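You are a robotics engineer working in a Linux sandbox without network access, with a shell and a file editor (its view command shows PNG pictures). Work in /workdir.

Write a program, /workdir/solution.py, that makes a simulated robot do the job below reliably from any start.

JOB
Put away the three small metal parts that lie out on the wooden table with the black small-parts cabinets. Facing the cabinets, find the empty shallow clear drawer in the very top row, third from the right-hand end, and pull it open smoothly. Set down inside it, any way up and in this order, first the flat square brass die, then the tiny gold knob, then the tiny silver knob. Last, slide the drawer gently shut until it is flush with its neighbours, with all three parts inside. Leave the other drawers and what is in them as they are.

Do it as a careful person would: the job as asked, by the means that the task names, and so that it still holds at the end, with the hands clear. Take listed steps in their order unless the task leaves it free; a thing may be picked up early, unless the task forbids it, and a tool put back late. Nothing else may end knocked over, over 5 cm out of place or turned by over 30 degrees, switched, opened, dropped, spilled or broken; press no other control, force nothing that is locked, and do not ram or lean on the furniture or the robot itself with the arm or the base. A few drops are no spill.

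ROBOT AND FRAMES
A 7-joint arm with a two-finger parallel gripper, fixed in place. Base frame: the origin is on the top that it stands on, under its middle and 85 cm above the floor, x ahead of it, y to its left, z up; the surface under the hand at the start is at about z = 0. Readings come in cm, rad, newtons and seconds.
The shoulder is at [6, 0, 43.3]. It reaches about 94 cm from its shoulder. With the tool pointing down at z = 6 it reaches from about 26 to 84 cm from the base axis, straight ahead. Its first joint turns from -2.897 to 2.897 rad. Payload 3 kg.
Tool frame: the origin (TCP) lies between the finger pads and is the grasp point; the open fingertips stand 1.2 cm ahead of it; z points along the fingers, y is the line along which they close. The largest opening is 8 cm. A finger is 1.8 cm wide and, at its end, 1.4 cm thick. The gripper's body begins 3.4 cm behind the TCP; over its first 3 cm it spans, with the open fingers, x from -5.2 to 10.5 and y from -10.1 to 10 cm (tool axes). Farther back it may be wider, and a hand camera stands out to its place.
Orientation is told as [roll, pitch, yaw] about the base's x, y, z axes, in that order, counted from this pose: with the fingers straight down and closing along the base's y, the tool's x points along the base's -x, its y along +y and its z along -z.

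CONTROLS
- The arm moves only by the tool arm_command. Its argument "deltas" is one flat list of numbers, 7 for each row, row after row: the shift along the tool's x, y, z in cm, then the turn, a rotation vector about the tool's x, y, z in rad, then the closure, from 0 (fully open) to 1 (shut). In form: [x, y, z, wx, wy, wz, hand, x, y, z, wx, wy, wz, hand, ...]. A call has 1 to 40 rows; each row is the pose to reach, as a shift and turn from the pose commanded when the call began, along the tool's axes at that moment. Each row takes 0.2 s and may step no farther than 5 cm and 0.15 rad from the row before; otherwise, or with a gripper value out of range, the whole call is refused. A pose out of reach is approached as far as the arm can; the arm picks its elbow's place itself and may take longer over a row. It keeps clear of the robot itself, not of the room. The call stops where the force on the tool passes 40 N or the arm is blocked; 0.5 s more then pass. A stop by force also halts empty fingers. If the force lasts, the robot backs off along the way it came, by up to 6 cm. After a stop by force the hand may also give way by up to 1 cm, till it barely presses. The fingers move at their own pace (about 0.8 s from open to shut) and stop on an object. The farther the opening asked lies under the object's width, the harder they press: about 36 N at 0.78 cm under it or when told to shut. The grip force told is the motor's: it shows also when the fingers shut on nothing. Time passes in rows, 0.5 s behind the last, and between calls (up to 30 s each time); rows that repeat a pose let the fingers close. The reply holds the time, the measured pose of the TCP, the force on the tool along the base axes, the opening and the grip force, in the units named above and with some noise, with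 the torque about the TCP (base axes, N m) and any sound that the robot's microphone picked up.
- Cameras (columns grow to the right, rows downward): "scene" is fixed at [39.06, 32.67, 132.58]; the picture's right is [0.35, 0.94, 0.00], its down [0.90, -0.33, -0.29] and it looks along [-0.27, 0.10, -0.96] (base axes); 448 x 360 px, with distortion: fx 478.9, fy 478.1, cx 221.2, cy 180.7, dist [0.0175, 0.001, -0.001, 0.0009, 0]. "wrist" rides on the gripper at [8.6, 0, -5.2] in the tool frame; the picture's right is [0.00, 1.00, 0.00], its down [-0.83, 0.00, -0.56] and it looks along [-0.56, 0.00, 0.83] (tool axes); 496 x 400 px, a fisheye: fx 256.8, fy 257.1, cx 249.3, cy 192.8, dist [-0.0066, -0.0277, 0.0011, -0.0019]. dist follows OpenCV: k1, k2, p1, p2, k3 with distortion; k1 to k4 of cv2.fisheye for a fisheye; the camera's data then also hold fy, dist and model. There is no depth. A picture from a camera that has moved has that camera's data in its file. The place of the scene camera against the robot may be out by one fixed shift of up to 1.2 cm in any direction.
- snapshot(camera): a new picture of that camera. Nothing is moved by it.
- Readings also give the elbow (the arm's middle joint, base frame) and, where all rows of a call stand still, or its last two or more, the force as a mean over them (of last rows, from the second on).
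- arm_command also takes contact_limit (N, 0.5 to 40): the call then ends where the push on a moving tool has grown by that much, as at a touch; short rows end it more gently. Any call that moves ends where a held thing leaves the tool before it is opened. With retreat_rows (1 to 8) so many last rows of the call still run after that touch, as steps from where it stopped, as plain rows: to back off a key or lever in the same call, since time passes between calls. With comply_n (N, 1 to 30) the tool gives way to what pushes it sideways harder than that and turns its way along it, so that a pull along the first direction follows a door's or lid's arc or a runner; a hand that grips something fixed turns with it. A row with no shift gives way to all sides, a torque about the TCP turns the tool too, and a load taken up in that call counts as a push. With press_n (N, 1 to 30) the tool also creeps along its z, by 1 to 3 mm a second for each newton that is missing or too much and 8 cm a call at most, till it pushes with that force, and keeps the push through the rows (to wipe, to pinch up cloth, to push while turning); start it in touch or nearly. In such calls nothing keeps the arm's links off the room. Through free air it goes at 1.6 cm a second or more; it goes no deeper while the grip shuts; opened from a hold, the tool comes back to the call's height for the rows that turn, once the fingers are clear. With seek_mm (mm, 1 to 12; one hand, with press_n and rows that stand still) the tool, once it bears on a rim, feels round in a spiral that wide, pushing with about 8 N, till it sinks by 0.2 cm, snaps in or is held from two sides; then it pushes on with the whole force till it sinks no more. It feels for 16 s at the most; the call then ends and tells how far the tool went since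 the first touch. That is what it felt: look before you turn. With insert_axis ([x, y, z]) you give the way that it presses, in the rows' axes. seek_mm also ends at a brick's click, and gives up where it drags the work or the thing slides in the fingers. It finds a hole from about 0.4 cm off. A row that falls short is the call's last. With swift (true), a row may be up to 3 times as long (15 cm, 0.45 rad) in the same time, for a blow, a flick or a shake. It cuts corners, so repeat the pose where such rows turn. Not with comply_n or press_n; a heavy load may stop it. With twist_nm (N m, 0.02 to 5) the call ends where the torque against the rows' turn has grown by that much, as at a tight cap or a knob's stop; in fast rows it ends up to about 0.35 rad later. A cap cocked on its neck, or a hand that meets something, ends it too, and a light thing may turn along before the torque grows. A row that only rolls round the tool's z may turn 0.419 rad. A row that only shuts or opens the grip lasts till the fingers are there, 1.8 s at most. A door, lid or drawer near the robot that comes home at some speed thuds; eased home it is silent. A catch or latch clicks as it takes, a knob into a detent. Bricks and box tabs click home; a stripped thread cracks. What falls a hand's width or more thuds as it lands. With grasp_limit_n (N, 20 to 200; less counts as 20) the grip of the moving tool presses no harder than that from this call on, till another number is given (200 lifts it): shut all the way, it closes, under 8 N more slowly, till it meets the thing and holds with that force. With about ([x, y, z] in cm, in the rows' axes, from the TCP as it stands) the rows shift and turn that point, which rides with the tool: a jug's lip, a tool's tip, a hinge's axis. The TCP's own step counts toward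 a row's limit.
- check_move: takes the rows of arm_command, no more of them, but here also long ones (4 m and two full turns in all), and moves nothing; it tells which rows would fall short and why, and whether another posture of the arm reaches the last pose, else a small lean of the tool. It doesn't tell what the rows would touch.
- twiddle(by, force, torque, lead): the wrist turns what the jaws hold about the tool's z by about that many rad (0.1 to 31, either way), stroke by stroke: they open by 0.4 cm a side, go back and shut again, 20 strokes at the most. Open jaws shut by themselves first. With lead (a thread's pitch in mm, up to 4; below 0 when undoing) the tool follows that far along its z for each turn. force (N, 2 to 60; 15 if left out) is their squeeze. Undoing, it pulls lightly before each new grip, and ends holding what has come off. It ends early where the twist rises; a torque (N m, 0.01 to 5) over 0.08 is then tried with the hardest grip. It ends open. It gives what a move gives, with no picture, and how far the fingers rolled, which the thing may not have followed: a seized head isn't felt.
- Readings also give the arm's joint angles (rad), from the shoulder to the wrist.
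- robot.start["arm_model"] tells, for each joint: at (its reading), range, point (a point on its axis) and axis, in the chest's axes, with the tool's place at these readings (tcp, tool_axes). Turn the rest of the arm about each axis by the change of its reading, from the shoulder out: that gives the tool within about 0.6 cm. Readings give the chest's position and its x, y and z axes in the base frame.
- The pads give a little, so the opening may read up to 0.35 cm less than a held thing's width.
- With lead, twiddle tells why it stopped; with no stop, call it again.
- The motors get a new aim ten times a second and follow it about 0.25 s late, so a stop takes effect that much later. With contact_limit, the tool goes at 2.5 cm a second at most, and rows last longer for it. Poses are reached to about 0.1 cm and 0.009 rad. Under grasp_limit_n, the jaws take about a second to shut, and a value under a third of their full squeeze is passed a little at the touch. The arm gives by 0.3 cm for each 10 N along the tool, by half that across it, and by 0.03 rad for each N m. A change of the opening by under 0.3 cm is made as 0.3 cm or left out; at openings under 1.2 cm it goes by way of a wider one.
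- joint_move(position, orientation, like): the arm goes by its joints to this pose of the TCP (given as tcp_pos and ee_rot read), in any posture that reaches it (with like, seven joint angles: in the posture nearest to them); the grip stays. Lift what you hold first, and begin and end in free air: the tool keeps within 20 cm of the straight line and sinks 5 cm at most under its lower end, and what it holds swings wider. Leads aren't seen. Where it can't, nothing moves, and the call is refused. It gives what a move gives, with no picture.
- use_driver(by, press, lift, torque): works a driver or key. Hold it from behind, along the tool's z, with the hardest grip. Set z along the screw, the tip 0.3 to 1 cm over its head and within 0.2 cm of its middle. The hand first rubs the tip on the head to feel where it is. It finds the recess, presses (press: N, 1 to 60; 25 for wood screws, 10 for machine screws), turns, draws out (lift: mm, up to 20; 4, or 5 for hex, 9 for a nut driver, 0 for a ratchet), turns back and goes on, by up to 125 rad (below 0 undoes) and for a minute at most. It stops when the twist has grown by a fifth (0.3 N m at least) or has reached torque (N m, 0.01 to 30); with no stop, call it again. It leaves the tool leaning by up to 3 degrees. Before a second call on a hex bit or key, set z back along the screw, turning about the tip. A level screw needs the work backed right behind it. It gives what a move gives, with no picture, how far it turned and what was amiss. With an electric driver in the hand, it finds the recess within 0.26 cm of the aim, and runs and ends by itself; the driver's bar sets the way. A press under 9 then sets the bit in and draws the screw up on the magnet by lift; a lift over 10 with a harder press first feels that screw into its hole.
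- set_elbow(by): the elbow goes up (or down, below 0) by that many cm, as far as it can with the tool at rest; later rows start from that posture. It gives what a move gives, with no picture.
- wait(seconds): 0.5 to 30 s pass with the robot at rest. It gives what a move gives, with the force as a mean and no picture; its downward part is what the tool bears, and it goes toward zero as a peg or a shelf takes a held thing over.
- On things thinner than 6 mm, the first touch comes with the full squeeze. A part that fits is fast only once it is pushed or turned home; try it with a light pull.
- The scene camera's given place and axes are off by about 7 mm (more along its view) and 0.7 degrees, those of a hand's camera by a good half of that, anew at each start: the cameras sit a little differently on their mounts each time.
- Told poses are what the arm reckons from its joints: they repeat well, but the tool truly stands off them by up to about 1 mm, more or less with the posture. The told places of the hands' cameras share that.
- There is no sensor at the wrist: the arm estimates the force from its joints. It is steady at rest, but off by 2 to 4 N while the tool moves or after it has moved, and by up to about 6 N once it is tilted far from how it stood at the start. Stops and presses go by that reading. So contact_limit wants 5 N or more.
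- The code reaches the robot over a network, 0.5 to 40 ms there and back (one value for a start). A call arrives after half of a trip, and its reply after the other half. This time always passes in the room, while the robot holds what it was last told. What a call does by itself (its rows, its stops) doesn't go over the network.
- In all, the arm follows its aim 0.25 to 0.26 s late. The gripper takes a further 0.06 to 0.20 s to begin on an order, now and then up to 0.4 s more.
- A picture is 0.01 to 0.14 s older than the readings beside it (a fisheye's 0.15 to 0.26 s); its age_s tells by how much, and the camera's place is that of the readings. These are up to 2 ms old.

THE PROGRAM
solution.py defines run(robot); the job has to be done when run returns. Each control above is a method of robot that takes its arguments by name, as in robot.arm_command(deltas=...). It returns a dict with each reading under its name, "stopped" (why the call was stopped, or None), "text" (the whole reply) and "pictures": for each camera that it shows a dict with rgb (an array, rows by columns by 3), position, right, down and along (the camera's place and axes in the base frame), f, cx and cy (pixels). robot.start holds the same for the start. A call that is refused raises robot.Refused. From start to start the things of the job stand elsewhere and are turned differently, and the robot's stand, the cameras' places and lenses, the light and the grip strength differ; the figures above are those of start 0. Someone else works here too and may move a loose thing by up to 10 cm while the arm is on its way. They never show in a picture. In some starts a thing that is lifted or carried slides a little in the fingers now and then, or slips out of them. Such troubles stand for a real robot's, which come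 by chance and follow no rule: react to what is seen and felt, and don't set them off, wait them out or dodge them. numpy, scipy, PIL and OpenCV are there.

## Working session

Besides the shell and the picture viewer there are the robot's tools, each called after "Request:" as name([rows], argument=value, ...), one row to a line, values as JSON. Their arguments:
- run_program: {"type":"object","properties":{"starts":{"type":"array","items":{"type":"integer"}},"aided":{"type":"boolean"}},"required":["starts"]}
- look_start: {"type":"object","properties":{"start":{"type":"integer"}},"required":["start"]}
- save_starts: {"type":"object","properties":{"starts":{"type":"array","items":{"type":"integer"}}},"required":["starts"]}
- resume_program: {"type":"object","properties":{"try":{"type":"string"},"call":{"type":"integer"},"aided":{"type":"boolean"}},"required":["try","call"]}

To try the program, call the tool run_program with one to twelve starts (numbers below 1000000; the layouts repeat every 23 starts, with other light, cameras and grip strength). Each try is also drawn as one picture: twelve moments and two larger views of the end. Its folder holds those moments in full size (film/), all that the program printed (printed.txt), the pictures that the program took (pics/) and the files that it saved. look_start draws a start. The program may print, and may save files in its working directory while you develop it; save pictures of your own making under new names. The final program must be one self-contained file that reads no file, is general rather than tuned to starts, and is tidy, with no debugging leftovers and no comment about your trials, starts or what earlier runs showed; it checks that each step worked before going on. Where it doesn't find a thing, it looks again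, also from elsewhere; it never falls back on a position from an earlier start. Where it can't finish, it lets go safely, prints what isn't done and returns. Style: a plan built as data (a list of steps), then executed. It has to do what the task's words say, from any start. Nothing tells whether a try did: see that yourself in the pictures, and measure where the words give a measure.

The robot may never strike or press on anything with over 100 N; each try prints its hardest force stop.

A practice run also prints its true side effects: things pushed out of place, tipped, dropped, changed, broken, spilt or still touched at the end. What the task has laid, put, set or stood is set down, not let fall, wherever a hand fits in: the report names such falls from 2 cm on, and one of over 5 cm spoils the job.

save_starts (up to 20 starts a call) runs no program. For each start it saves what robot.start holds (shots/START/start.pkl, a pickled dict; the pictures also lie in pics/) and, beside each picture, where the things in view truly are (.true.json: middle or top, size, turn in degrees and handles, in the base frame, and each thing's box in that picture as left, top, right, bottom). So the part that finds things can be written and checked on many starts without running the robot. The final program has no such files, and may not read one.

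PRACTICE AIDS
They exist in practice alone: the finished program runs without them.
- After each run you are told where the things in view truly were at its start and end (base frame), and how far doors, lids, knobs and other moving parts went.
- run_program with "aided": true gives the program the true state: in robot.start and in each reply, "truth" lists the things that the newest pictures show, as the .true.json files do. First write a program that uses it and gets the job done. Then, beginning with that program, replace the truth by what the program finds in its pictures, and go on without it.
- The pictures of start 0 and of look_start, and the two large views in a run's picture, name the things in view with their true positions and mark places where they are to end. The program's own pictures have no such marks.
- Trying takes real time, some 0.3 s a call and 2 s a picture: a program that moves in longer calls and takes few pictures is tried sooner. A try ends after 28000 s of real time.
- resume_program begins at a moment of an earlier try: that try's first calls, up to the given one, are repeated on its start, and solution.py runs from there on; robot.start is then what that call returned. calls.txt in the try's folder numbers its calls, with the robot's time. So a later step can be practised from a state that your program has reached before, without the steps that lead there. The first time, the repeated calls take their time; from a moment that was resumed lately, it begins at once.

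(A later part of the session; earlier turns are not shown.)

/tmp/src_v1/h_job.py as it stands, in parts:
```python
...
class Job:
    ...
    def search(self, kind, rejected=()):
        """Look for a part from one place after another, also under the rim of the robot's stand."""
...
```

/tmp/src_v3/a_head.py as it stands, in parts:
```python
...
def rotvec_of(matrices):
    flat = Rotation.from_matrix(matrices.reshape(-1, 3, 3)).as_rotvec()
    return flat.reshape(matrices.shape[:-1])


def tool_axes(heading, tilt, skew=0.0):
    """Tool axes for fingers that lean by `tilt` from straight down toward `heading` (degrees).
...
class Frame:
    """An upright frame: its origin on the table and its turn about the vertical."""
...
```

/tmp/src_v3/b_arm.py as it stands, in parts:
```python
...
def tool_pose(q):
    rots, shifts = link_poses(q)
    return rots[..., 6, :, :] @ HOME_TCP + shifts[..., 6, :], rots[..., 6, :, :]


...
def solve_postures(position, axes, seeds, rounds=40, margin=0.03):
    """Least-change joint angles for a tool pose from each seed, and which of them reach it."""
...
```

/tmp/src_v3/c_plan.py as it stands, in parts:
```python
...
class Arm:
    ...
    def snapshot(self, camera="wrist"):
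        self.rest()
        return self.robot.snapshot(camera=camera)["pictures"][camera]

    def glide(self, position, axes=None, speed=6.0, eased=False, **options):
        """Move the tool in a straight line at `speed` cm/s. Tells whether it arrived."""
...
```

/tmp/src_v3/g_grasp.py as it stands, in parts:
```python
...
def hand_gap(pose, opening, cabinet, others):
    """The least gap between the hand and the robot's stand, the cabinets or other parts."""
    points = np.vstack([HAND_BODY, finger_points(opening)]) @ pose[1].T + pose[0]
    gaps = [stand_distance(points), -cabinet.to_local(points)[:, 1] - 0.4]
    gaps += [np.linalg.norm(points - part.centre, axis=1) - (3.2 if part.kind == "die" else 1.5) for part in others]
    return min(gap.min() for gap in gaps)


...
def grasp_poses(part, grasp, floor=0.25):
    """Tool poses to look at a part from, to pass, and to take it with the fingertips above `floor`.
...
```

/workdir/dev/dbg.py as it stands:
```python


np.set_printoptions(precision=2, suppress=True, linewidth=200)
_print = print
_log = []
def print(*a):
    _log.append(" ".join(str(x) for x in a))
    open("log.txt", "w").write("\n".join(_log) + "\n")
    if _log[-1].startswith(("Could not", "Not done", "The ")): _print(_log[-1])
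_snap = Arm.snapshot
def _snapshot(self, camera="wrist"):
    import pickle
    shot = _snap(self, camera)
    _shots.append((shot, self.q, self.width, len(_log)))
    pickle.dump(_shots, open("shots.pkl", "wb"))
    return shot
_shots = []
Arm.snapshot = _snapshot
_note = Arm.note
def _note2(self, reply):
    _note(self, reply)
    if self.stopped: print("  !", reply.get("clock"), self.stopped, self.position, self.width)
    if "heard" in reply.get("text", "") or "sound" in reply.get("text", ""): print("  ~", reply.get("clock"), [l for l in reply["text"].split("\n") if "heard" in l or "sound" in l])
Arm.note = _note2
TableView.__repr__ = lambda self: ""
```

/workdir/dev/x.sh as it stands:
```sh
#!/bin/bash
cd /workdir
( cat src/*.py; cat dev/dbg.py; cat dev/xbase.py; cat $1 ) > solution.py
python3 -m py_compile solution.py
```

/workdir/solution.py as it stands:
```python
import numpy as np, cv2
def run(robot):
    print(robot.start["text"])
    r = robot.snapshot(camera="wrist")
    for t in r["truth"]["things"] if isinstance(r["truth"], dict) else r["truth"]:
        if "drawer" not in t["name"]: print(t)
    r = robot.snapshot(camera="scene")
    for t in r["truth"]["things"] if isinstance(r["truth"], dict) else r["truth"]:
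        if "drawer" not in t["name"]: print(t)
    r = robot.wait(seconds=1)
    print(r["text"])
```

Request:
resume_program(try="032_start135", call=61, aided=true)

```text
start 135: the program ran to its end; ended at 100 s after 3 calls; force stops 0; side effects: brass die is still touched; picture: runs/034_start135/film.png
truly, at the start (base frame, cm): third top second small parts cabinet drawer middle [30.2, 39.5, 54.9], slid to 0.0 (shut 0.0, open 12.5); brass die middle [29.4, -2.2, 0.6], turned 44.0 degrees; lid knob middle [54.1, 11.9, 1.1], turned 64.0 degrees; third top third small parts cabinet drawer middle [39.9, 39.5, 54.9], slid to 0.0 (shut 0.0, open 12.5); lid knob middle [39.9, 39.6, 54.3], turned 180.0 degrees; third top right small parts cabinet drawer middle [49.6, 39.5, 54.9], slid to 0.0 (shut 0.0, open 12.5)
truly, at the end (base frame, cm): third top second small parts cabinet drawer middle [30.2, 39.5, 54.9], slid to 0.0 (shut 0.0, open 12.5); lid knob middle [54.1, 11.9, 1.1], turned 64.0 degrees; store table spares drawer middle [12.0, 3.8, -12.7], slid to 0.0 (shut 0.0, open 32.0); second bottom right small parts cabinet drawer middle [4.6, 39.5, 2.9], slid to 0.0 (shut 0.0, open 12.5); bottom left small parts cabinet drawer middle [20.5, 39.5, 2.9], slid to 0.0 (shut 0.0, open 12.5); second third right small parts cabinet drawer middle [4.6, 39.5, 10.2], slid to 0.0 (shut 0.0, open 12.5); third left small parts cabinet drawer middle [20.5, 39.5, 10.2], slid to 0.0 (shut 0.0, open 12.5); second left small parts cabinet drawer middle [20.5, 39.5, 17.5], slid to 0.0 (shut 0.0, open 12.5); second bottom third small parts cabinet drawer middle [-5.1, 39.5, 2.9], slid to 0.0 (shut 0.0, open 12.5); second third third small parts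 cabinet drawer middle [-5.1, 39.5, 10.2], slid to 0.0 (shut 0.0, open 12.5); bottom second small parts cabinet drawer middle [30.2, 39.5, 2.9], slid to 0.0 (shut 0.0, open 12.5); third second small parts cabinet drawer middle [30.2, 39.5, 10.2], slid to 0.0 (shut 0.0, open 12.5); second second third small parts cabinet drawer middle [-5.1, 39.5, 17.5], slid to 0.0 (shut 0.0, open 12.5); second top right small parts cabinet drawer middle [4.6, 39.5, 24.8], slid to 0.0 (shut 0.0, open 12.5); top left small parts cabinet drawer middle [20.5, 39.5, 24.8], slid to 0.0 (shut 0.0, open 12.5); second second small parts cabinet drawer middle [30.2, 39.5, 17.5], slid to 0.0 (shut 0.0, open 12.5)
truly, parts that move: third top second small parts cabinet drawer slides from 0 (shut) to 125 (open) mm: 0 at the start, 0 to 0 on the way, 0 at the end; third top third small parts cabinet drawer slides from 0 (shut) to 125 (open) mm: 0 at the start, 0 to 0 on the way, 0 at the end; third top right small parts cabinet drawer slides from 0 (shut) to 125 (open) mm: 0 at the start, 0 to 0 on the way, 0 at the end; third second third small parts cabinet drawer slides from 0 (shut) to 125 (open) mm: 0 at the start, 0 to 0 on the way, 0 at the end; third second right small parts cabinet drawer slides from 0 (shut) to 125 (open) mm: 0 at the start, 0 to 0 on the way, 0 at the end; third second second small parts cabinet drawer slides from 0 (shut) to 125 (open) mm: 0 at the start, 0 to 0 on the way, 0 at the end; third third third small parts cabinet drawer slides from 0 (shut) to 125 (open) mm: 0 at the start, 0 to 0 on the way, 0 at the end; third third right small parts cabinet drawer slides from 0 (shut) to 125 (open) mm: 0 at the start, 0 to 0 on the way, 0 at the end
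clock: 98.8
tcp_pos: [11.86, 9.95, 4.9]
ee_rot: [-0.005, 1.396, -0.007]
ft_force: [1.5, -0.5, -4.1]
ft_torque: [-0.22, 0.16, -0.26]
width: 3.95
finger_force: 34.8
joint angles: [-0.066, 0.956, 0.269, 2.541, 0.059, 1.042, 0.204]
elbow: [36.52, 0.2, 55.01]
joints allow a turn about the tool's z of: [0.0, 0.0]
chest position: [-0.0, 0.02, 43.3]
chest axes: [[1.0, 0.0, 0.0], [0.0, 1.0, 0.0], [0.0, 0.0, 1.0]]
{'name': 'brass die', 'centre': [9.8, 10.0, 3.9], 'size': [4.0, 4.0, 1.2], 'yaw': -90.0, 'tilt': 152, 'foot_top_z': [2.4, 5.4]}
{'name': 'lid knob', 'centre': [54.1, 11.9, 1.1], 'size': [1.6, 1.5, 2.2], 'yaw': 64.0, 'tilt': 0, 'foot_top_z': [0.0, 2.2]}
{'name': 'lid knob', 'centre': [54.1, 11.9, 1.1], 'size': [1.6, 1.5, 2.2], 'yaw': 64.0, 'tilt': 0, 'foot_top_z': [0.0, 2.2]}
clock: 100.4
tcp_pos: [11.87, 9.94, 4.91]
ee_rot: [-0.005, 1.396, -0.007]
ft_force: [1.5, -0.5, -4.1]
mean force: [1.48, -0.5, -4.08]
ft_torque: [-0.22, 0.16, -0.27]
width: 3.95
finger_force: 34.8
joint angles: [-0.066, 0.956, 0.269, 2.541, 0.059, 1.042, 0.204]
elbow: [36.52, 0.2, 55.01]
chest position: [-0.0, 0.02, 43.3]
chest axes: [[1.0, 0.0, 0.0], [0.0, 1.0, 0.0], [0.0, 0.0, 1.0]]
```

```bash
cd /workdir && cat > dev/e10.py <<'E'
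def run(robot):
    arm=Arm(robot); arm.closure=1
    def go(p,ax=None,speed=0.6):
        arm.glide(np.array(p,float),ax,speed=speed)
        _print(np.array(p),'->',arm.position,arm.force,(arm.stopped or '')[:75])
    ax=arm.axes
    go((12.4,9.95,4.9),ax)
    for x in (12.1,11.9,11.75,11.6): go((x,9.95,4.9),ax)
    go((12.4,9.95,4.9),ax)
    go((12.4,10.9,4.9),ax)
    for x in (12.1,11.9,11.75,11.6,11.5): go((x,10.9,4.9),ax)
    go((12.4,10.9,4.9),ax)
E
dev/x.sh dev/e10.py
```

```text
(no output)
```

Request:
resume_program(try="032_start135", call=61)

```text
start 135: the program ran to its end; ended at 117 s after 13 calls; force stops 0; side effects: brass die is still touched; picture: runs/035_start135/film.png
truly, at the start (base frame, cm): third top second small parts cabinet drawer middle [30.2, 39.5, 54.9], slid to 0.0 (shut 0.0, open 12.5); brass die middle [29.4, -2.2, 0.6], turned 44.0 degrees; lid knob middle [54.1, 11.9, 1.1], turned 64.0 degrees; third top third small parts cabinet drawer middle [39.9, 39.5, 54.9], slid to 0.0 (shut 0.0, open 12.5); lid knob middle [39.9, 39.6, 54.3], turned 180.0 degrees; third top right small parts cabinet drawer middle [49.6, 39.5, 54.9], slid to 0.0 (shut 0.0, open 12.5)
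truly, at the end (base frame, cm): third top second small parts cabinet drawer middle [30.2, 39.5, 54.9], slid to 0.0 (shut 0.0, open 12.5); lid knob middle [54.1, 11.9, 1.1], turned 64.0 degrees; second bottom right small parts cabinet drawer middle [4.6, 39.5, 2.9], slid to 0.0 (shut 0.0, open 12.5); bottom left small parts cabinet drawer middle [20.5, 39.5, 2.9], slid to 0.0 (shut 0.0, open 12.5); clasp peg plate middle [4.6, 39.6, 8.9], turned 180.0 degrees; second third right small parts cabinet drawer middle [4.6, 39.5, 10.2], slid to 0.0 (shut 0.0, open 12.5); third left small parts cabinet drawer middle [20.5, 39.5, 10.2], slid to 0.0 (shut 0.0, open 12.5); second second right small parts cabinet drawer middle [4.6, 39.5, 17.5], slid to 0.0 (shut 0.0, open 12.5); second left small parts cabinet drawer middle [20.5, 39.5, 17.5], slid to 0.0 (shut 0.0, open 12.5); second bottom third small parts cabinet drawer middle [-5.1, 39.5, 2.9], slid to 0.0 (shut 0.0, open 12.5); bottom second small parts cabinet drawer middle [30.2, 39.5, 2.9], slid to 0.0 (shut 0.0, open 12.5); second third third small parts cabinet drawer middle [-5.1, 39.5, 10.2], slid to 0.0 (shut 0.0, open 12.5); third second small parts cabinet drawer middle [30.2, 39.5, 10.2], slid to 0.0 (shut 0.0, open 12.5); second top right small parts cabinet drawer middle [4.6, 39.5, 24.8], slid to 0.0 (shut 0.0, open 12.5); top left small parts cabinet drawer middle [20.5, 39.5, 24.8], slid to 0.0 (shut 0.0, open 12.5); second second third small parts cabinet drawer middle [-5.1, 39.5, 17.5], slid to 0.0 (shut 0.0, open 12.5)
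truly, parts that move: third top second small parts cabinet drawer slides from 0 (shut) to 125 (open) mm: 0 at the start, 0 to 0 on the way, 0 at the end; third top third small parts cabinet drawer slides from 0 (shut) to 125 (open) mm: 0 at the start, 0 to 0 on the way, 0 at the end; third top right small parts cabinet drawer slides from 0 (shut) to 125 (open) mm: 0 at the start, 0 to 0 on the way, 0 at the end; store table spares drawer slides from 0 (shut) to 320 (open) mm: 0 at the start, 0 to 0 on the way, 0 at the end; second bottom right small parts cabinet drawer slides from 0 (shut) to 125 (open) mm: 0 at the start, 0 to 0 on the way, 0 at the end; bottom left small parts cabinet drawer slides from 0 (shut) to 125 (open) mm: 0 at the start, 0 to 0 on the way, 0 at the end; second third right small parts cabinet drawer slides from 0 (shut) to 125 (open) mm: 0 at the start, 0 to 0 on the way, 0 at the end; third left small parts cabinet drawer slides from 0 (shut) to 125 (open) mm: 0 at the start, 0 to 0 on the way, 0 at the end
[12.4   9.95  4.9 ] -> [12.44  9.93  4.88] [-0.1 -0.1 -4.5] 
[12.1   9.95  4.9 ] -> [12.12  9.94  4.87] [-0.4 -0.8 -4.9] 
[11.9   9.95  4.9 ] -> [11.9   9.92  4.89] [-0.1 -1.4 -4.6] 
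[11.75  9.95  4.9 ] -> [11.72 10.02  4.92] [ 0.2 -1.9 -4.8] 
[11.6   9.95  4.9 ] -> [11.72 10.02  4.92] [ 0.4 -2.1 -4.6] 
[12.4   9.95  4.9 ] -> [12.34  9.94  4.96] [ 0.1 -0.6 -3.7] 
[12.4 10.9  4.9] -> [12.44 10.83  4.85] [ 1.2  0.7 -3.1] 
[12.1 10.9  4.9] -> [12.15 10.97  4.91] [ 2.1 -0.2 -3.6] 
[11.9 10.9  4.9] -> [11.91 10.91  4.94] [ 1.7  0.2 -4.4] 
[11.75 10.9   4.9 ] -> [11.7  10.84  4.86] [ 1.4  0.1 -3.7] 
[11.6 10.9  4.9] -> [11.7  10.85  4.87] [ 1.4  0.1 -3.6] 
[11.5 10.9  4.9] -> [11.7  10.85  4.87] [ 1.3  0.1 -3.7] 
[12.4 10.9  4.9] -> [12.37 10.9   4.88] [ 0.9  0.3 -4.1]
```

```bash
cd /workdir && cat > dev/e10.py <<'E'
def run(robot):
    arm=Arm(robot); arm.closure=1
    _cmd=robot.arm_command
    def go(p,ax=None,speed=0.6):
        arm.glide(np.array(p,float),ax,speed=speed)
        _print(np.array(p),'->',arm.position,arm.q,arm.force,(arm.stopped or '')[:75])
    level=tool_axes(180,80); hooked=tool_axes(180,77.3)
    shift=(np.array([11.72,9.97,4.48])-arm.position)@arm.axes; rv=rotvec_of(arm.axes.T@hooked)
    d=np.c_[np.arange(1,5)[:,None]/4*np.r_[shift,rv],np.ones(4)].ravel().tolist()
    _print(robot.check_move(deltas=d)["text"])
    go((11.72,9.97,4.48),hooked)
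    go((11.72,9.97,4.48),hooked)
    r = robot.snapshot(camera="wrist")
    _print([t for t in (r["truth"]["things"] if isinstance(r["truth"], dict) else r["truth"]) if "drawer" not in t["name"]])
    go((19.72,9.97,4.48),hooked,2.5)
    go((19.4,9.97,6.2),level,4)
    go((27.7,9.97,11),level,6)
    r = robot.snapshot(camera="wrist")
    _print([t for t in (r["truth"]["things"] if isinstance(r["truth"], dict) else r["truth"]) if "drawer" not in t["name"]])
E
dev/x.sh dev/e10.py
```

```text
(no output)
```

Request:
resume_program(try="032_start135", call=61, aided=true)

```text
start 135: the program ran to its end; ended at 109 s after 8 calls; force stops 0; side effects: brass die is still touched; picture: runs/036_start135/film.png
truly, at the start (base frame, cm): third top second small parts cabinet drawer middle [30.2, 39.5, 54.9], slid to 0.0 (shut 0.0, open 12.5); brass die middle [29.4, -2.2, 0.6], turned 44.0 degrees; lid knob middle [54.1, 11.9, 1.1], turned 64.0 degrees; third top third small parts cabinet drawer middle [39.9, 39.5, 54.9], slid to 0.0 (shut 0.0, open 12.5); lid knob middle [39.9, 39.6, 54.3], turned 180.0 degrees; third top right small parts cabinet drawer middle [49.6, 39.5, 54.9], slid to 0.0 (shut 0.0, open 12.5)
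truly, at the end (base frame, cm): third top second small parts cabinet drawer middle [30.2, 39.5, 54.9], slid to 0.0 (shut 0.0, open 12.5); brass die middle [25.6, 9.9, 10.1], turned -90.0 degrees; lid knob middle [8.4, 10.0, 1.1], turned 174.0 degrees; lid knob middle [54.1, 11.9, 1.1], turned 64.0 degrees; satin lining middle [51.7, 0.6, 0.1], its own corners [[59.1, 7.5, 0.1], [45.3, 7.8, 0.1], [44.5, -5.9, 0.1], [58.3, -6.2, 0.2]], 100% lying open; store table spares drawer middle [12.0, 3.8, -12.7], slid to 0.0 (shut 0.0, open 32.0); third second small parts cabinet drawer middle [30.2, 39.5, 10.2], slid to 0.0 (shut 0.0, open 12.5); box hinge leaf middle [20.5, 39.0, 8.5], turned to 0.0 degrees (shut 0.0, open 150.0); third left small parts cabinet drawer middle [20.5, 39.5, 10.2], slid to 0.0 (shut 0.0, open 12.5); bottom second small parts cabinet drawer middle [30.2, 39.5, 2.9], slid to 0.0 (shut 0.0, open 12.5); box hinge middle [20.5, 40.1, 8.8], turned 180.0 degrees; second left small parts cabinet drawer middle [20.5, 39.5, 17.5], slid to 0.0 (shut 0.0, open 12.5); box hinge leaf middle [20.5, 39.0, 1.2], turned to 0.0 degrees (shut 0.0, open 150.0); bottom left small parts cabinet drawer middle [20.5, 39.5, 2.9], slid to 0.0 (shut 0.0, open 12.5); box hinge middle [20.5, 40.1, 1.5], turned 180.0 degrees; second third small parts cabinet drawer middle [39.9, 39.5, 17.5], slid to 0.0 (shut 0.0, open 12.5)
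truly, parts that move: third top second small parts cabinet drawer slides from 0 (shut) to 125 (open) mm: 0 at the start, 0 to 0 on the way, 0 at the end; third top third small parts cabinet drawer slides from 0 (shut) to 125 (open) mm: 0 at the start, 0 to 0 on the way, 0 at the end; third top right small parts cabinet drawer slides from 0 (shut) to 125 (open) mm: 0 at the start, 0 to 0 on the way, 0 at the end; store table spares drawer slides from 0 (shut) to 320 (open) mm: 0 at the start, 0 to 0 on the way, 0 at the end; second bottom right small parts cabinet drawer slides from 0 (shut) to 125 (open) mm: 0 at the start, 0 to 0 on the way, 0 at the end; bottom left small parts cabinet drawer slides from 0 (shut) to 125 (open) mm: 0 at the start, 0 to 0 on the way, 0 at the end; second third right small parts cabinet drawer slides from 0 (shut) to 125 (open) mm: 0 at the start, 0 to 0 on the way, 0 at the end; third left small parts cabinet drawer slides from 0 (shut) to 125 (open) mm: 0 at the start, 0 to 0 on the way, 0 at the end
every row is in reach
[11.72  9.97  4.48] -> [11.91  9.99  4.85] [ 0.82  0.95 -0.24  2.49  0.72  1.3  -0.35] [-0.2 -1.2 -3.9] stopped in row 1: the arm was blocked (upper arm on something outside); the
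[11.72  9.97  4.48] -> [11.78  9.97  4.69] [ 0.82  0.95 -0.24  2.5   0.73  1.28 -0.35] [-0.7 -1.5 -3.4] 
[{'name': 'brass die', 'centre': [9.7, 9.9, 3.7], 'size': [4.0, 4.0, 1.2], 'yaw': -90.0, 'tilt': 154, 'foot_top_z': [2.3, 5.2]}, {'name': 'lid knob', 'centre': [54.1, 11.9, 1.1], 'size': [1.6, 1.5, 2.2], 'yaw': 64.0, 'tilt': 0, 'foot_top_z': [0.0, 2.2]}]
[19.72  9.97  4.48] -> [19.73  9.98  4.48] [ 0.77  0.96 -0.32  2.33  0.62  1.39 -0.3 ] [ 0.9 -0.6 -5.3] 
[19.4   9.97  6.2 ] -> [19.37 10.    6.23] [ 0.78  0.94 -0.34  2.35  0.6   1.45 -0.29] [ 1.6  0.1 -3.8] 
[27.7   9.97 11.  ] -> [27.72  9.97 11.02] [ 0.74  0.86 -0.43  2.2   0.48  1.66 -0.23] [ 1.3  0.3 -3.7] 
[{'name': 'brass die', 'centre': [25.6, 9.9, 10.1], 'size': [4.0, 4.0, 1.2], 'yaw': -90.0, 'tilt': 155, 'foot_top_z': [8.7, 11.5]}, {'name': 'lid knob', 'centre': [8.4, 10.0, 1.1], 'size': [1.6, 1.5, 2.2], 'yaw': 174.0, 'tilt': 0, 'foot_top_z': [0.0, 2.2]}, {'name': 'lid knob', 'centre': [54.1, 11.9, 1.1], 'size': [1.6, 1.5, 2.2], 'yaw': 64.0, 'tilt': 0, 'foot_top_z': [0.0, 2.2]}, {'name': 'satin lining', 'centre': [51.7, 0.6, 0.1], 'corners': [[58.3, -6.2, 0.2], [59.1, 7.5, 0.1], [45.3, 7.8, 0.1], [44.5, -5.9, 0.1]], 'top_z': 0.2, 'own_corners': [[59.1, 7.5, 0.1], [45.3, 7.8, 0.1], [44.5, -5.9, 0.1], [58.3, -6.2, 0.2]], 'lies_open': 1.0}, {'name': 'box hinge leaf', 'centre': [20.5, 39.0, 8.5], 'moves': 'turns', 'axis': [-1.0, 0.0, 0.0], 'pivot': [20.5, 39.6, 8.8], 'now': 0.0, 'shut_open': [0.0, 150.0]}, {'name': 'box hinge', 'centre': [20.5, 40.1, 8.8], 'size': [3.0, 1.4, 0.6], 'yaw': 180.0, 'tilt': 0, 'foot_top_z': [8.5, 9.0]}, {'name': 'box hinge leaf', 'centre': [20.5, 39.0, 1.2], 'moves': 'turns', 'axis': [-1.0, 0.0, 0.0], 'pivot': [20.5, 39.6, 1.5], 'now': 0.0, 'shut_open': [0.0, 150.0]}]
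```

```bash
cd /workdir && cat > dev/e10.py <<'E'
def run(robot):
    arm=Arm(robot); arm.closure=1
    F=Frame(30.2,32.15,0)
    q0=arm.q.copy()
    def go(p,ax=None,speed=1.5):
        arm.glide(np.array(p,float),ax,speed=speed)
    go((13.5,9.95,4.9),tool_axes(180,80))
    qh=arm.q.copy()
    for tilt,z in ((80,4.9),(80,4.6),(78,4.48),(75,4.48),(71,4.48),(72,4.0)):
        ax=tool_axes(180,tilt)
        go((13.2,9.95,z),ax); go((13.2,9.95,z),ax)
        xs=np.arange(12.8,10.9,-0.05)
        d=np.array([np.r_[(np.array([x,9.95,z])-arm.position)@arm.axes,rotvec_of(arm.axes.T@ax),1] for x in xs])
        _print(tilt,z,robot.check_move(deltas=d.ravel().tolist())["text"][:260])
        out=[]
        for x in np.arange(12.5,11.2,-0.15):
            q=arm.q; t=robot.wait(seconds=0.5)["clock"]
            go((x,9.95,z),ax)
            out.append("%.2f>%.2f g%.2f dq%.2f"%(x,arm.position[0],hand_gap((np.array([x,9.95,z]),ax),4,F,[]),abs(arm.q-q).max()))
            if abs(arm.q-q).max()>0.1 or arm.stopped or arm.position[0]-x>0.22: break
        _print(' | '.join(out[-4:]),arm.stopped)
        go((13.5,9.95,4.9),tool_axes(180,80))
        if abs(arm.q-qh).max()>0.2: arm.hop(qh)
E
dev/x.sh dev/e10.py
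```

```text
(no output)
```

Request:
resume_program(try="032_start135", call=61)

```text
start 135: the program ran to its end; ended at 197 s after 111 calls; force stops 0; side effects: brass die is still touched; picture: runs/037_start135/film.png
truly, at the start (base frame, cm): third top second small parts cabinet drawer middle [30.2, 39.5, 54.9], slid to 0.0 (shut 0.0, open 12.5); brass die middle [29.4, -2.2, 0.6], turned 44.0 degrees; lid knob middle [54.1, 11.9, 1.1], turned 64.0 degrees; third top third small parts cabinet drawer middle [39.9, 39.5, 54.9], slid to 0.0 (shut 0.0, open 12.5); lid knob middle [39.9, 39.6, 54.3], turned 180.0 degrees; third top right small parts cabinet drawer middle [49.6, 39.5, 54.9], slid to 0.0 (shut 0.0, open 12.5)
truly, at the end (base frame, cm): third top second small parts cabinet drawer middle [30.2, 39.5, 54.9], slid to 0.0 (shut 0.0, open 12.5); lid knob middle [54.1, 11.9, 1.1], turned 64.0 degrees; bottom left small parts cabinet drawer middle [20.5, 39.5, 2.9], slid to 0.0 (shut 0.0, open 12.5); third left small parts cabinet drawer middle [20.5, 39.5, 10.2], slid to 0.0 (shut 0.0, open 12.5); second bottom right small parts cabinet drawer middle [4.6, 39.5, 2.9], slid to 0.0 (shut 0.0, open 12.5); clasp peg plate middle [4.6, 39.6, 8.9], turned 180.0 degrees; second third right small parts cabinet drawer middle [4.6, 39.5, 10.2], slid to 0.0 (shut 0.0, open 12.5); second left small parts cabinet drawer middle [20.5, 39.5, 17.5], slid to 0.0 (shut 0.0, open 12.5); second second right small parts cabinet drawer middle [4.6, 39.5, 17.5], slid to 0.0 (shut 0.0, open 12.5); bottom second small parts cabinet drawer middle [30.2, 39.5, 2.9], slid to 0.0 (shut 0.0, open 12.5); third second small parts cabinet drawer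 middle [30.2, 39.5, 10.2], slid to 0.0 (shut 0.0, open 12.5); second bottom third small parts cabinet drawer middle [-5.1, 39.5, 2.9], slid to 0.0 (shut 0.0, open 12.5); second third third small parts cabinet drawer middle [-5.1, 39.5, 10.2], slid to 0.0 (shut 0.0, open 12.5); second second small parts cabinet drawer middle [30.2, 39.5, 17.5], slid to 0.0 (shut 0.0, open 12.5); top left small parts cabinet drawer middle [20.5, 39.5, 24.8], slid to 0.0 (shut 0.0, open 12.5); second top right small parts cabinet drawer middle [4.6, 39.5, 24.8], slid to 0.0 (shut 0.0, open 12.5)
truly, parts that move: third top second small parts cabinet drawer slides from 0 (shut) to 125 (open) mm: 0 at the start, 0 to 0 on the way, 0 at the end; third top third small parts cabinet drawer slides from 0 (shut) to 125 (open) mm: 0 at the start, 0 to 0 on the way, 0 at the end; third top right small parts cabinet drawer slides from 0 (shut) to 125 (open) mm: 0 at the start, 0 to 0 on the way, 0 at the end; store table spares drawer slides from 0 (shut) to 320 (open) mm: 0 at the start, 0 to 0 on the way, 0 at the end; second bottom right small parts cabinet drawer slides from 0 (shut) to 125 (open) mm: 0 at the start, 0 to 0 on the way, 0 at the end; bottom left small parts cabinet drawer slides from 0 (shut) to 125 (open) mm: 0 at the start, 0 to 0 on the way, 0 at the end; second third right small parts cabinet drawer slides from 0 (shut) to 125 (open) mm: 0 at the start, 0 to 0 on the way, 0 at the end; third left small parts cabinet drawer slides from 0 (shut) to 125 (open) mm: 0 at the start, 0 to 0 on the way, 0 at the end
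80 4.9 would fall short: row 30, 31, 32, 33, 34, 35, 36, 37, 38, 39 (row 30: the arm would meet the robot's body; short by 0.3 cm and 0.0 rad; no clear posture reaches the last pose from here; it does with the tool turned by [0.0, 0.262, 0.0] rad about the base axes)
11.90>11.82 g0.58 dq0.01 | 11.75>11.74 g0.57 dq0.01 | 11.60>11.74 g0.42 dq0.00 | 11.45>11.74 g0.27 dq0.00 None
80 4.6 would fall short: row 29, 30, 31, 32, 33, 34, 35, 36, 37, 38, 39 (row 29: the arm would meet the robot's body; short by 0.3 cm and 0.0 rad; no clear posture reaches the last pose from here; it does with the tool turned by [-0.035, 0.192, 0.175] rad about the b
12.05>12.06 g0.87 dq0.01 | 11.90>11.82 g0.72 dq0.02 | 11.75>11.78 g0.57 dq0.01 | 11.60>11.68 g0.42 dq0.41 None
78 4.48 would fall short: row 31, 32, 33, 34, 35, 36, 37, 38, 39 (row 31: the arm would meet the robot's body; short by 0.4 cm and 0.0 rad; no clear posture reaches the last pose from here; it does with the tool turned by [-0.035, 0.192, 0.175] rad about the base axes
11.90>11.98 g0.63 dq0.01 | 11.75>11.76 g0.48 dq0.02 | 11.60>11.74 g0.33 dq0.00 | 11.45>11.72 g0.18 dq0.00 None
75 4.48 would fall short: row 25, 26, 27, 28, 29, 30, 31, 32, 33, 34, 35, 36, 37, 38, 39 (row 25: the arm would meet the robot's body; short by 0.3 cm and 0.0 rad; no clear posture reaches the last pose from here; it does with the tool turned by [-0.052, 0.192, 0.175]
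12.35>12.35 g0.88 dq0.01 | 12.20>12.20 g0.79 dq0.01 | 12.05>12.06 g0.64 dq0.01 | 11.90>11.89 g0.49 dq0.69 None
71 4.48 would fall short: row 22, 23, 24, 25, 26, 27, 28, 29, 30, 31, 32, 33, 34, 35, 36, 37, 38, 39 (row 22: the arm would meet the robot's body; short by 0.3 cm and 0.0 rad; no clear posture reaches the last pose from here; it does with the tool turned by [0.0, 0.26
12.20>12.22 g0.59 dq0.01 | 12.05>12.08 g0.44 dq0.01 | 11.90>12.09 g0.29 dq0.00 | 11.75>12.09 g0.14 dq0.00 None
72 4.0 would fall short: row 25, 26, 27, 28, 29, 30, 31, 32, 33, 34, 35, 36, 37, 38, 39 (row 25: the arm would meet the robot's body; short by 0.3 cm and 0.0 rad; no clear posture reaches the last pose from here; it does with the tool turned by [-0.052, 0.192, 0.175]
12.05>12.01 g0.49 dq0.01 | 11.90>11.94 g0.35 dq0.01 | 11.75>11.91 g0.20 dq0.01 | 11.60>11.90 g0.09 dq0.00 None
```

```bash
cd /workdir && cat > dev/e10.py <<'E'
def run(robot):
    import re,json
    arm=Arm(robot); arm.closure=1
    F=Frame(30.2,32.15,0)
    arm.glide(np.array([15,9.95,5.0]),tool_axes(180,75),speed=2)
    # an exact commanded pose
    q,ok=solve_postures(np.array([22,5,9.0]),tool_axes(180,65),arm.q[None])
    arm.glide(np.array([21,5,8.0]),tool_axes(180,65),speed=5)
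    arm.hop(q[0]); P,A=tool_pose(q[0])
    _print(arm.position,P)
    C=[(t,0,z,9.95,0.5) for t,z in((80,4.9),(80,4.54),(79,4.45),(78,4.35),(77,4.25),(76,4.15),(75,4.06),(74,3.96),(72,3.75),(70,3.55),(80,5.5),(77,4.7))]
    C+=[(t,0,z,y,0.5) for t,z in((80,4.9),(79,4.45),(75,4.06)) for y in(0,-8)]
    for t in(33,48,50,54,56):
        for s in((0,-10,10,-15,15) if t>=50 else (0,)):
            z=grasp_poses(Part('gold',np.array([12,0,1.45]),None,1,None),Grasp(180,t,s,0.7))[-1][0][2]
            for y in((-8,0,4,10) if s in(0,10) and t!=54 else (-8,10)): C.append((t,s,z,y,0.525))
    out=[]
    for t,s,z,y,g in C:
        ax=tool_axes(180,t,s)
        x0=next(x for x in np.arange(25,5,-0.05) if hand_gap((np.array([x,y,z]),ax),3.9,F,[])<0.5)
        xs=x0+1.3-0.07*np.arange(40)
        d=np.array([np.r_[(np.array([x,y,z])-P)@A,rotvec_of(A.T@ax),g] for x in xs])
        txt=robot.check_move(deltas=d.ravel().tolist())["text"]
        m=re.search(r"row (\d+): ([^;]*); short by ([\d.]+)",txt)
        if m:
            xb=xs[int(m[1])-1]+0.33
            out.append((t,s,z,y,x0,xb))
            print(t,s,round(z,2),y,'model %.2f robot %.2f gap %.2f'%(x0,xb,hand_gap((np.array([xb,y,z]),ax),3.9,F,[])),m[1],m[2][-22:],m[3])
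        else: print(t,s,round(z,2),y,'model %.2f'%x0,txt[:50])
    json.dump(np.array(out).tolist(),open('b.json','w'))
E
dev/x.sh dev/e10.py
```

```text
(no output)
```

Request:
resume_program(try="032_start135", call=61)

```text
start 135: the program ran to its end; ended at 109 s after 67 calls; force stops 0; side effects: brass die is still touched; picture: runs/038_start135/film.png
truly, at the start (base frame, cm): third top second small parts cabinet drawer middle [30.2, 39.5, 54.9], slid to 0.0 (shut 0.0, open 12.5); brass die middle [29.4, -2.2, 0.6], turned 44.0 degrees; lid knob middle [54.1, 11.9, 1.1], turned 64.0 degrees; third top third small parts cabinet drawer middle [39.9, 39.5, 54.9], slid to 0.0 (shut 0.0, open 12.5); lid knob middle [39.9, 39.6, 54.3], turned 180.0 degrees; third top right small parts cabinet drawer middle [49.6, 39.5, 54.9], slid to 0.0 (shut 0.0, open 12.5)
truly, at the end (base frame, cm): third top second small parts cabinet drawer middle [30.2, 39.5, 54.9], slid to 0.0 (shut 0.0, open 12.5); brass die middle [20.2, 5.0, 7.5], turned -90.0 degrees; lid knob middle [54.1, 11.9, 1.1], turned 64.0 degrees; store table spares drawer middle [12.0, 3.8, -12.7], slid to 0.0 (shut 0.0, open 32.0); satin lining middle [51.7, 0.6, 0.1], its own corners [[59.1, 7.5, 0.1], [45.3, 7.8, 0.1], [44.5, -5.9, 0.1], [58.3, -6.2, 0.2]], 100% lying open; third left small parts cabinet drawer middle [20.5, 39.5, 10.2], slid to 0.0 (shut 0.0, open 12.5); box hinge leaf middle [20.5, 39.0, 1.2], turned to 0.0 degrees (shut 0.0, open 150.0); bottom left small parts cabinet drawer middle [20.5, 39.5, 2.9], slid to 0.0 (shut 0.0, open 12.5); third second small parts cabinet drawer middle [30.2, 39.5, 10.2], slid to 0.0 (shut 0.0, open 12.5); second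 left small parts cabinet drawer middle [20.5, 39.5, 17.5], slid to 0.0 (shut 0.0, open 12.5); box hinge middle [20.5, 40.1, 1.5], turned 180.0 degrees; bottom second small parts cabinet drawer middle [30.2, 39.5, 2.9], slid to 0.0 (shut 0.0, open 12.5); second second small parts cabinet drawer middle [30.2, 39.5, 17.5], slid to 0.0 (shut 0.0, open 12.5); top left small parts cabinet drawer middle [20.5, 39.5, 24.8], slid to 0.0 (shut 0.0, open 12.5); second third right small parts cabinet drawer middle [4.6, 39.5, 10.2], slid to 0.0 (shut 0.0, open 12.5); top second small parts cabinet drawer middle [30.2, 39.5, 24.8], slid to 0.0 (shut 0.0, open 12.5)
truly, parts that move: third top second small parts cabinet drawer slides from 0 (shut) to 125 (open) mm: 0 at the start, 0 to 0 on the way, 0 at the end; third top third small parts cabinet drawer slides from 0 (shut) to 125 (open) mm: 0 at the start, 0 to 0 on the way, 0 at the end; third top right small parts cabinet drawer slides from 0 (shut) to 125 (open) mm: 0 at the start, 0 to 0 on the way, 0 at the end; store table spares drawer slides from 0 (shut) to 320 (open) mm: 0 at the start, 0 to 0 on the way, 0 at the end; second bottom right small parts cabinet drawer slides from 0 (shut) to 125 (open) mm: 0 at the start, 0 to 0 on the way, 0 at the end; bottom left small parts cabinet drawer slides from 0 (shut) to 125 (open) mm: 0 at the start, 0 to 0 on the way, 0 at the end; second third right small parts cabinet drawer slides from 0 (shut) to 125 (open) mm: 0 at the start, 0 to 0 on the way, 0 at the end; third left small parts cabinet drawer slides from 0 (shut) to 125 (open) mm: 0 at the start, 0 to 0 on the way, 0 at the end
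[21.99  4.97  8.96] [22.  5.  9.]
```

```bash
cd /workdir && cat runs/038_start135/log.txt
```

```text
80 0 4.9 9.95 model 11.65 robot 13.28 gap 0.91 1  meet the robot's body 4.2
80 0 4.54 9.95 model 11.65 robot 11.60 gap 0.42 25  meet the robot's body 0.3
79 0 4.45 9.95 model 11.70 robot 11.58 gap 0.35 26  meet the robot's body 0.4
78 0 4.35 9.95 model 11.75 robot 11.63 gap 0.36 26  meet the robot's body 0.3
77 0 4.25 9.95 model 11.80 robot 11.61 gap 0.30 27  meet the robot's body 0.3
76 0 4.15 9.95 model 11.80 robot 11.61 gap 0.28 27  meet the robot's body 0.3
75 0 4.06 9.95 model 11.85 robot 11.59 gap 0.25 28  meet the robot's body 0.4
74 0 3.96 9.95 model 11.90 robot 11.64 gap 0.28 28  meet the robot's body 0.3
72 0 3.75 9.95 model 11.90 robot 11.50 gap 0.33 30  meet the robot's body 0.4
70 0 3.55 9.95 model 11.90 robot 11.50 gap 0.29 30  meet the robot's body 0.3
80 0 5.5 9.95 model 13.90 robot 13.71 gap 0.47 27  meet the robot's body 0.4
77 0 4.7 9.95 model 11.80 robot 11.82 gap 0.50 24  meet the robot's body 0.3
80 0 4.9 0 model 12.65 robot 12.95 gap 0.77 20  meet the robot's body 0.3
80 0 4.9 -8 model 11.80 robot 13.43 gap 0.97 1  meet the robot's body 6.0
79 0 4.45 0 model 12.65 robot 13.02 gap 0.83 19  meet the robot's body 0.3
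79 0 4.45 -8 model 11.80 robot 11.82 gap 0.50 24  meet the robot's body 0.3
75 0 4.06 0 model 13.30 robot 13.67 gap 0.85 19  meet the robot's body 0.4
75 0 4.06 -8 model 11.85 robot 11.94 gap 0.55 23  meet the robot's body 0.3
33 0 2.04 -8 model 17.85 robot 17.24 gap 0.09 33  meet the robot's body 0.4
33 0 2.04 0 model 20.85 robot 21.15 gap 0.78 20  meet the robot's body 0.3
33 0 2.04 4 model 20.55 robot 20.85 gap 0.77 20  meet the robot's body 0.3
33 0 2.04 10 model 15.35 robot 16.07 gap 0.79 14  meet the robot's body 0.4
48 0 1.92 -8 model 15.30 robot 14.55 gap 0.01 35  meet the robot's body 0.3
48 0 1.92 0 model 18.25 robot 18.20 gap 0.40 25  meet the robot's body 0.3
48 0 1.92 4 model 17.95 robot 17.90 gap 0.41 25  meet the robot's body 0.3
48 0 1.92 10 model 12.80 robot 13.38 gap 0.74 16  meet the robot's body 0.3
50 0 1.9 -8 model 14.90 robot 14.01 gap -0.10 37  meet the robot's body 0.4
50 0 1.9 0 model 17.90 robot 17.71 gap 0.27 27  meet the robot's body 0.4
50 0 1.9 4 model 17.60 robot 17.48 gap 0.35 26  meet the robot's body 0.3
50 0 1.9 10 model 12.45 robot 12.96 gap 0.71 17  meet the robot's body 0.3
50 -10 2.06 -8 model 13.80 every row is in reach
50 -10 2.06 10 model 14.10 robot 14.82 gap 0.91 14  meet the robot's body 0.3
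50 10 2.06 -8 model 15.90 robot 15.57 gap 0.25 29  meet the robot's body 0.3
50 10 2.06 0 model 17.95 robot 17.83 gap 0.36 26  meet the robot's body 0.3
50 10 2.06 4 model 17.20 robot 17.15 gap 0.44 25  meet the robot's body 0.3
50 10 2.06 10 model 12.60 robot 12.13 gap 0.18 31  meet the robot's body 0.3
50 -15 2.22 -8 model 13.15 robot 12.33 gap 0.13 36  meet the robot's body 0.4
50 -15 2.22 10 model 14.75 robot 15.61 gap 1.03 12  meet the robot's body 0.3
50 15 2.22 -8 model 16.30 robot 16.25 gap 0.42 25  meet the robot's body 0.3
50 15 2.22 10 model 12.80 robot 12.26 gap 0.13 32  meet the robot's body 0.4
54 0 1.86 -8 model 14.20 robot 13.24 gap -0.13 38  meet the robot's body 0.3
54 0 1.86 10 model 11.70 robot 12.00 gap 0.61 20  meet the robot's body 0.4
54 -10 2.0 -8 model 13.05 every row is in reach
54 -10 2.0 10 model 13.40 robot 13.98 gap 0.83 16  meet the robot's body 0.3
54 10 2.0 -8 model 15.15 robot 14.75 gap 0.17 30  meet the robot's body 0.3
54 10 2.0 10 model 12.00 robot 11.46 gap 0.17 32  meet the robot's body 0.4
54 -15 2.15 -8 model 12.40 robot 11.72 gap 0.18 34  meet the robot's body 0.3
54 -15 2.15 10 model 14.05 robot 14.70 gap 0.89 15  meet the robot's body 0.3
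54 15 2.15 -8 model 15.60 robot 15.34 gap 0.27 28  meet the robot's body 0.4
54 15 2.15 10 model 12.25 robot 11.64 gap 0.13 33  meet the robot's body 0.4
56 0 1.99 -8 model 13.85 robot 12.75 gap -0.20 40  meet the robot's body 0.4
56 0 1.99 0 model 16.80 robot 16.61 gap 0.26 27  meet the robot's body 0.3
56 0 1.99 4 model 16.50 robot 16.31 gap 0.28 27  meet the robot's body 0.3
56 0 1.99 10 model 11.55 robot 11.71 gap 0.55 22  meet the robot's body 0.3
56 -10 2.18 -8 model 12.70 every row is in reach
56 -10 2.18 10 model 13.00 robot 13.58 gap 0.81 16  meet the robot's body 0.3
56 10 2.18 -8 model 14.80 robot 14.33 gap 0.13 31  meet the robot's body 0.3
56 10 2.18 0 model 16.85 robot 16.73 gap 0.34 26  meet the robot's body 0.3
56 10 2.18 4 model 16.10 robot 16.05 gap 0.45 25  meet the robot's body 0.3
56 10 2.18 10 model 11.95 robot 11.41 gap 0.17 32  meet the robot's body 0.3
56 -15 2.3 -8 model 12.10 robot 11.63 gap 0.21 31  meet the robot's body 0.3
56 -15 2.3 10 model 13.70 robot 14.35 gap 0.89 15  meet the robot's body 0.3
56 15 2.3 -8 model 15.25 robot 14.99 gap 0.27 28  meet the robot's body 0.3
56 15 2.3 10 model 12.20 robot 11.59 gap 0.15 33  meet the robot's body 0.3
```

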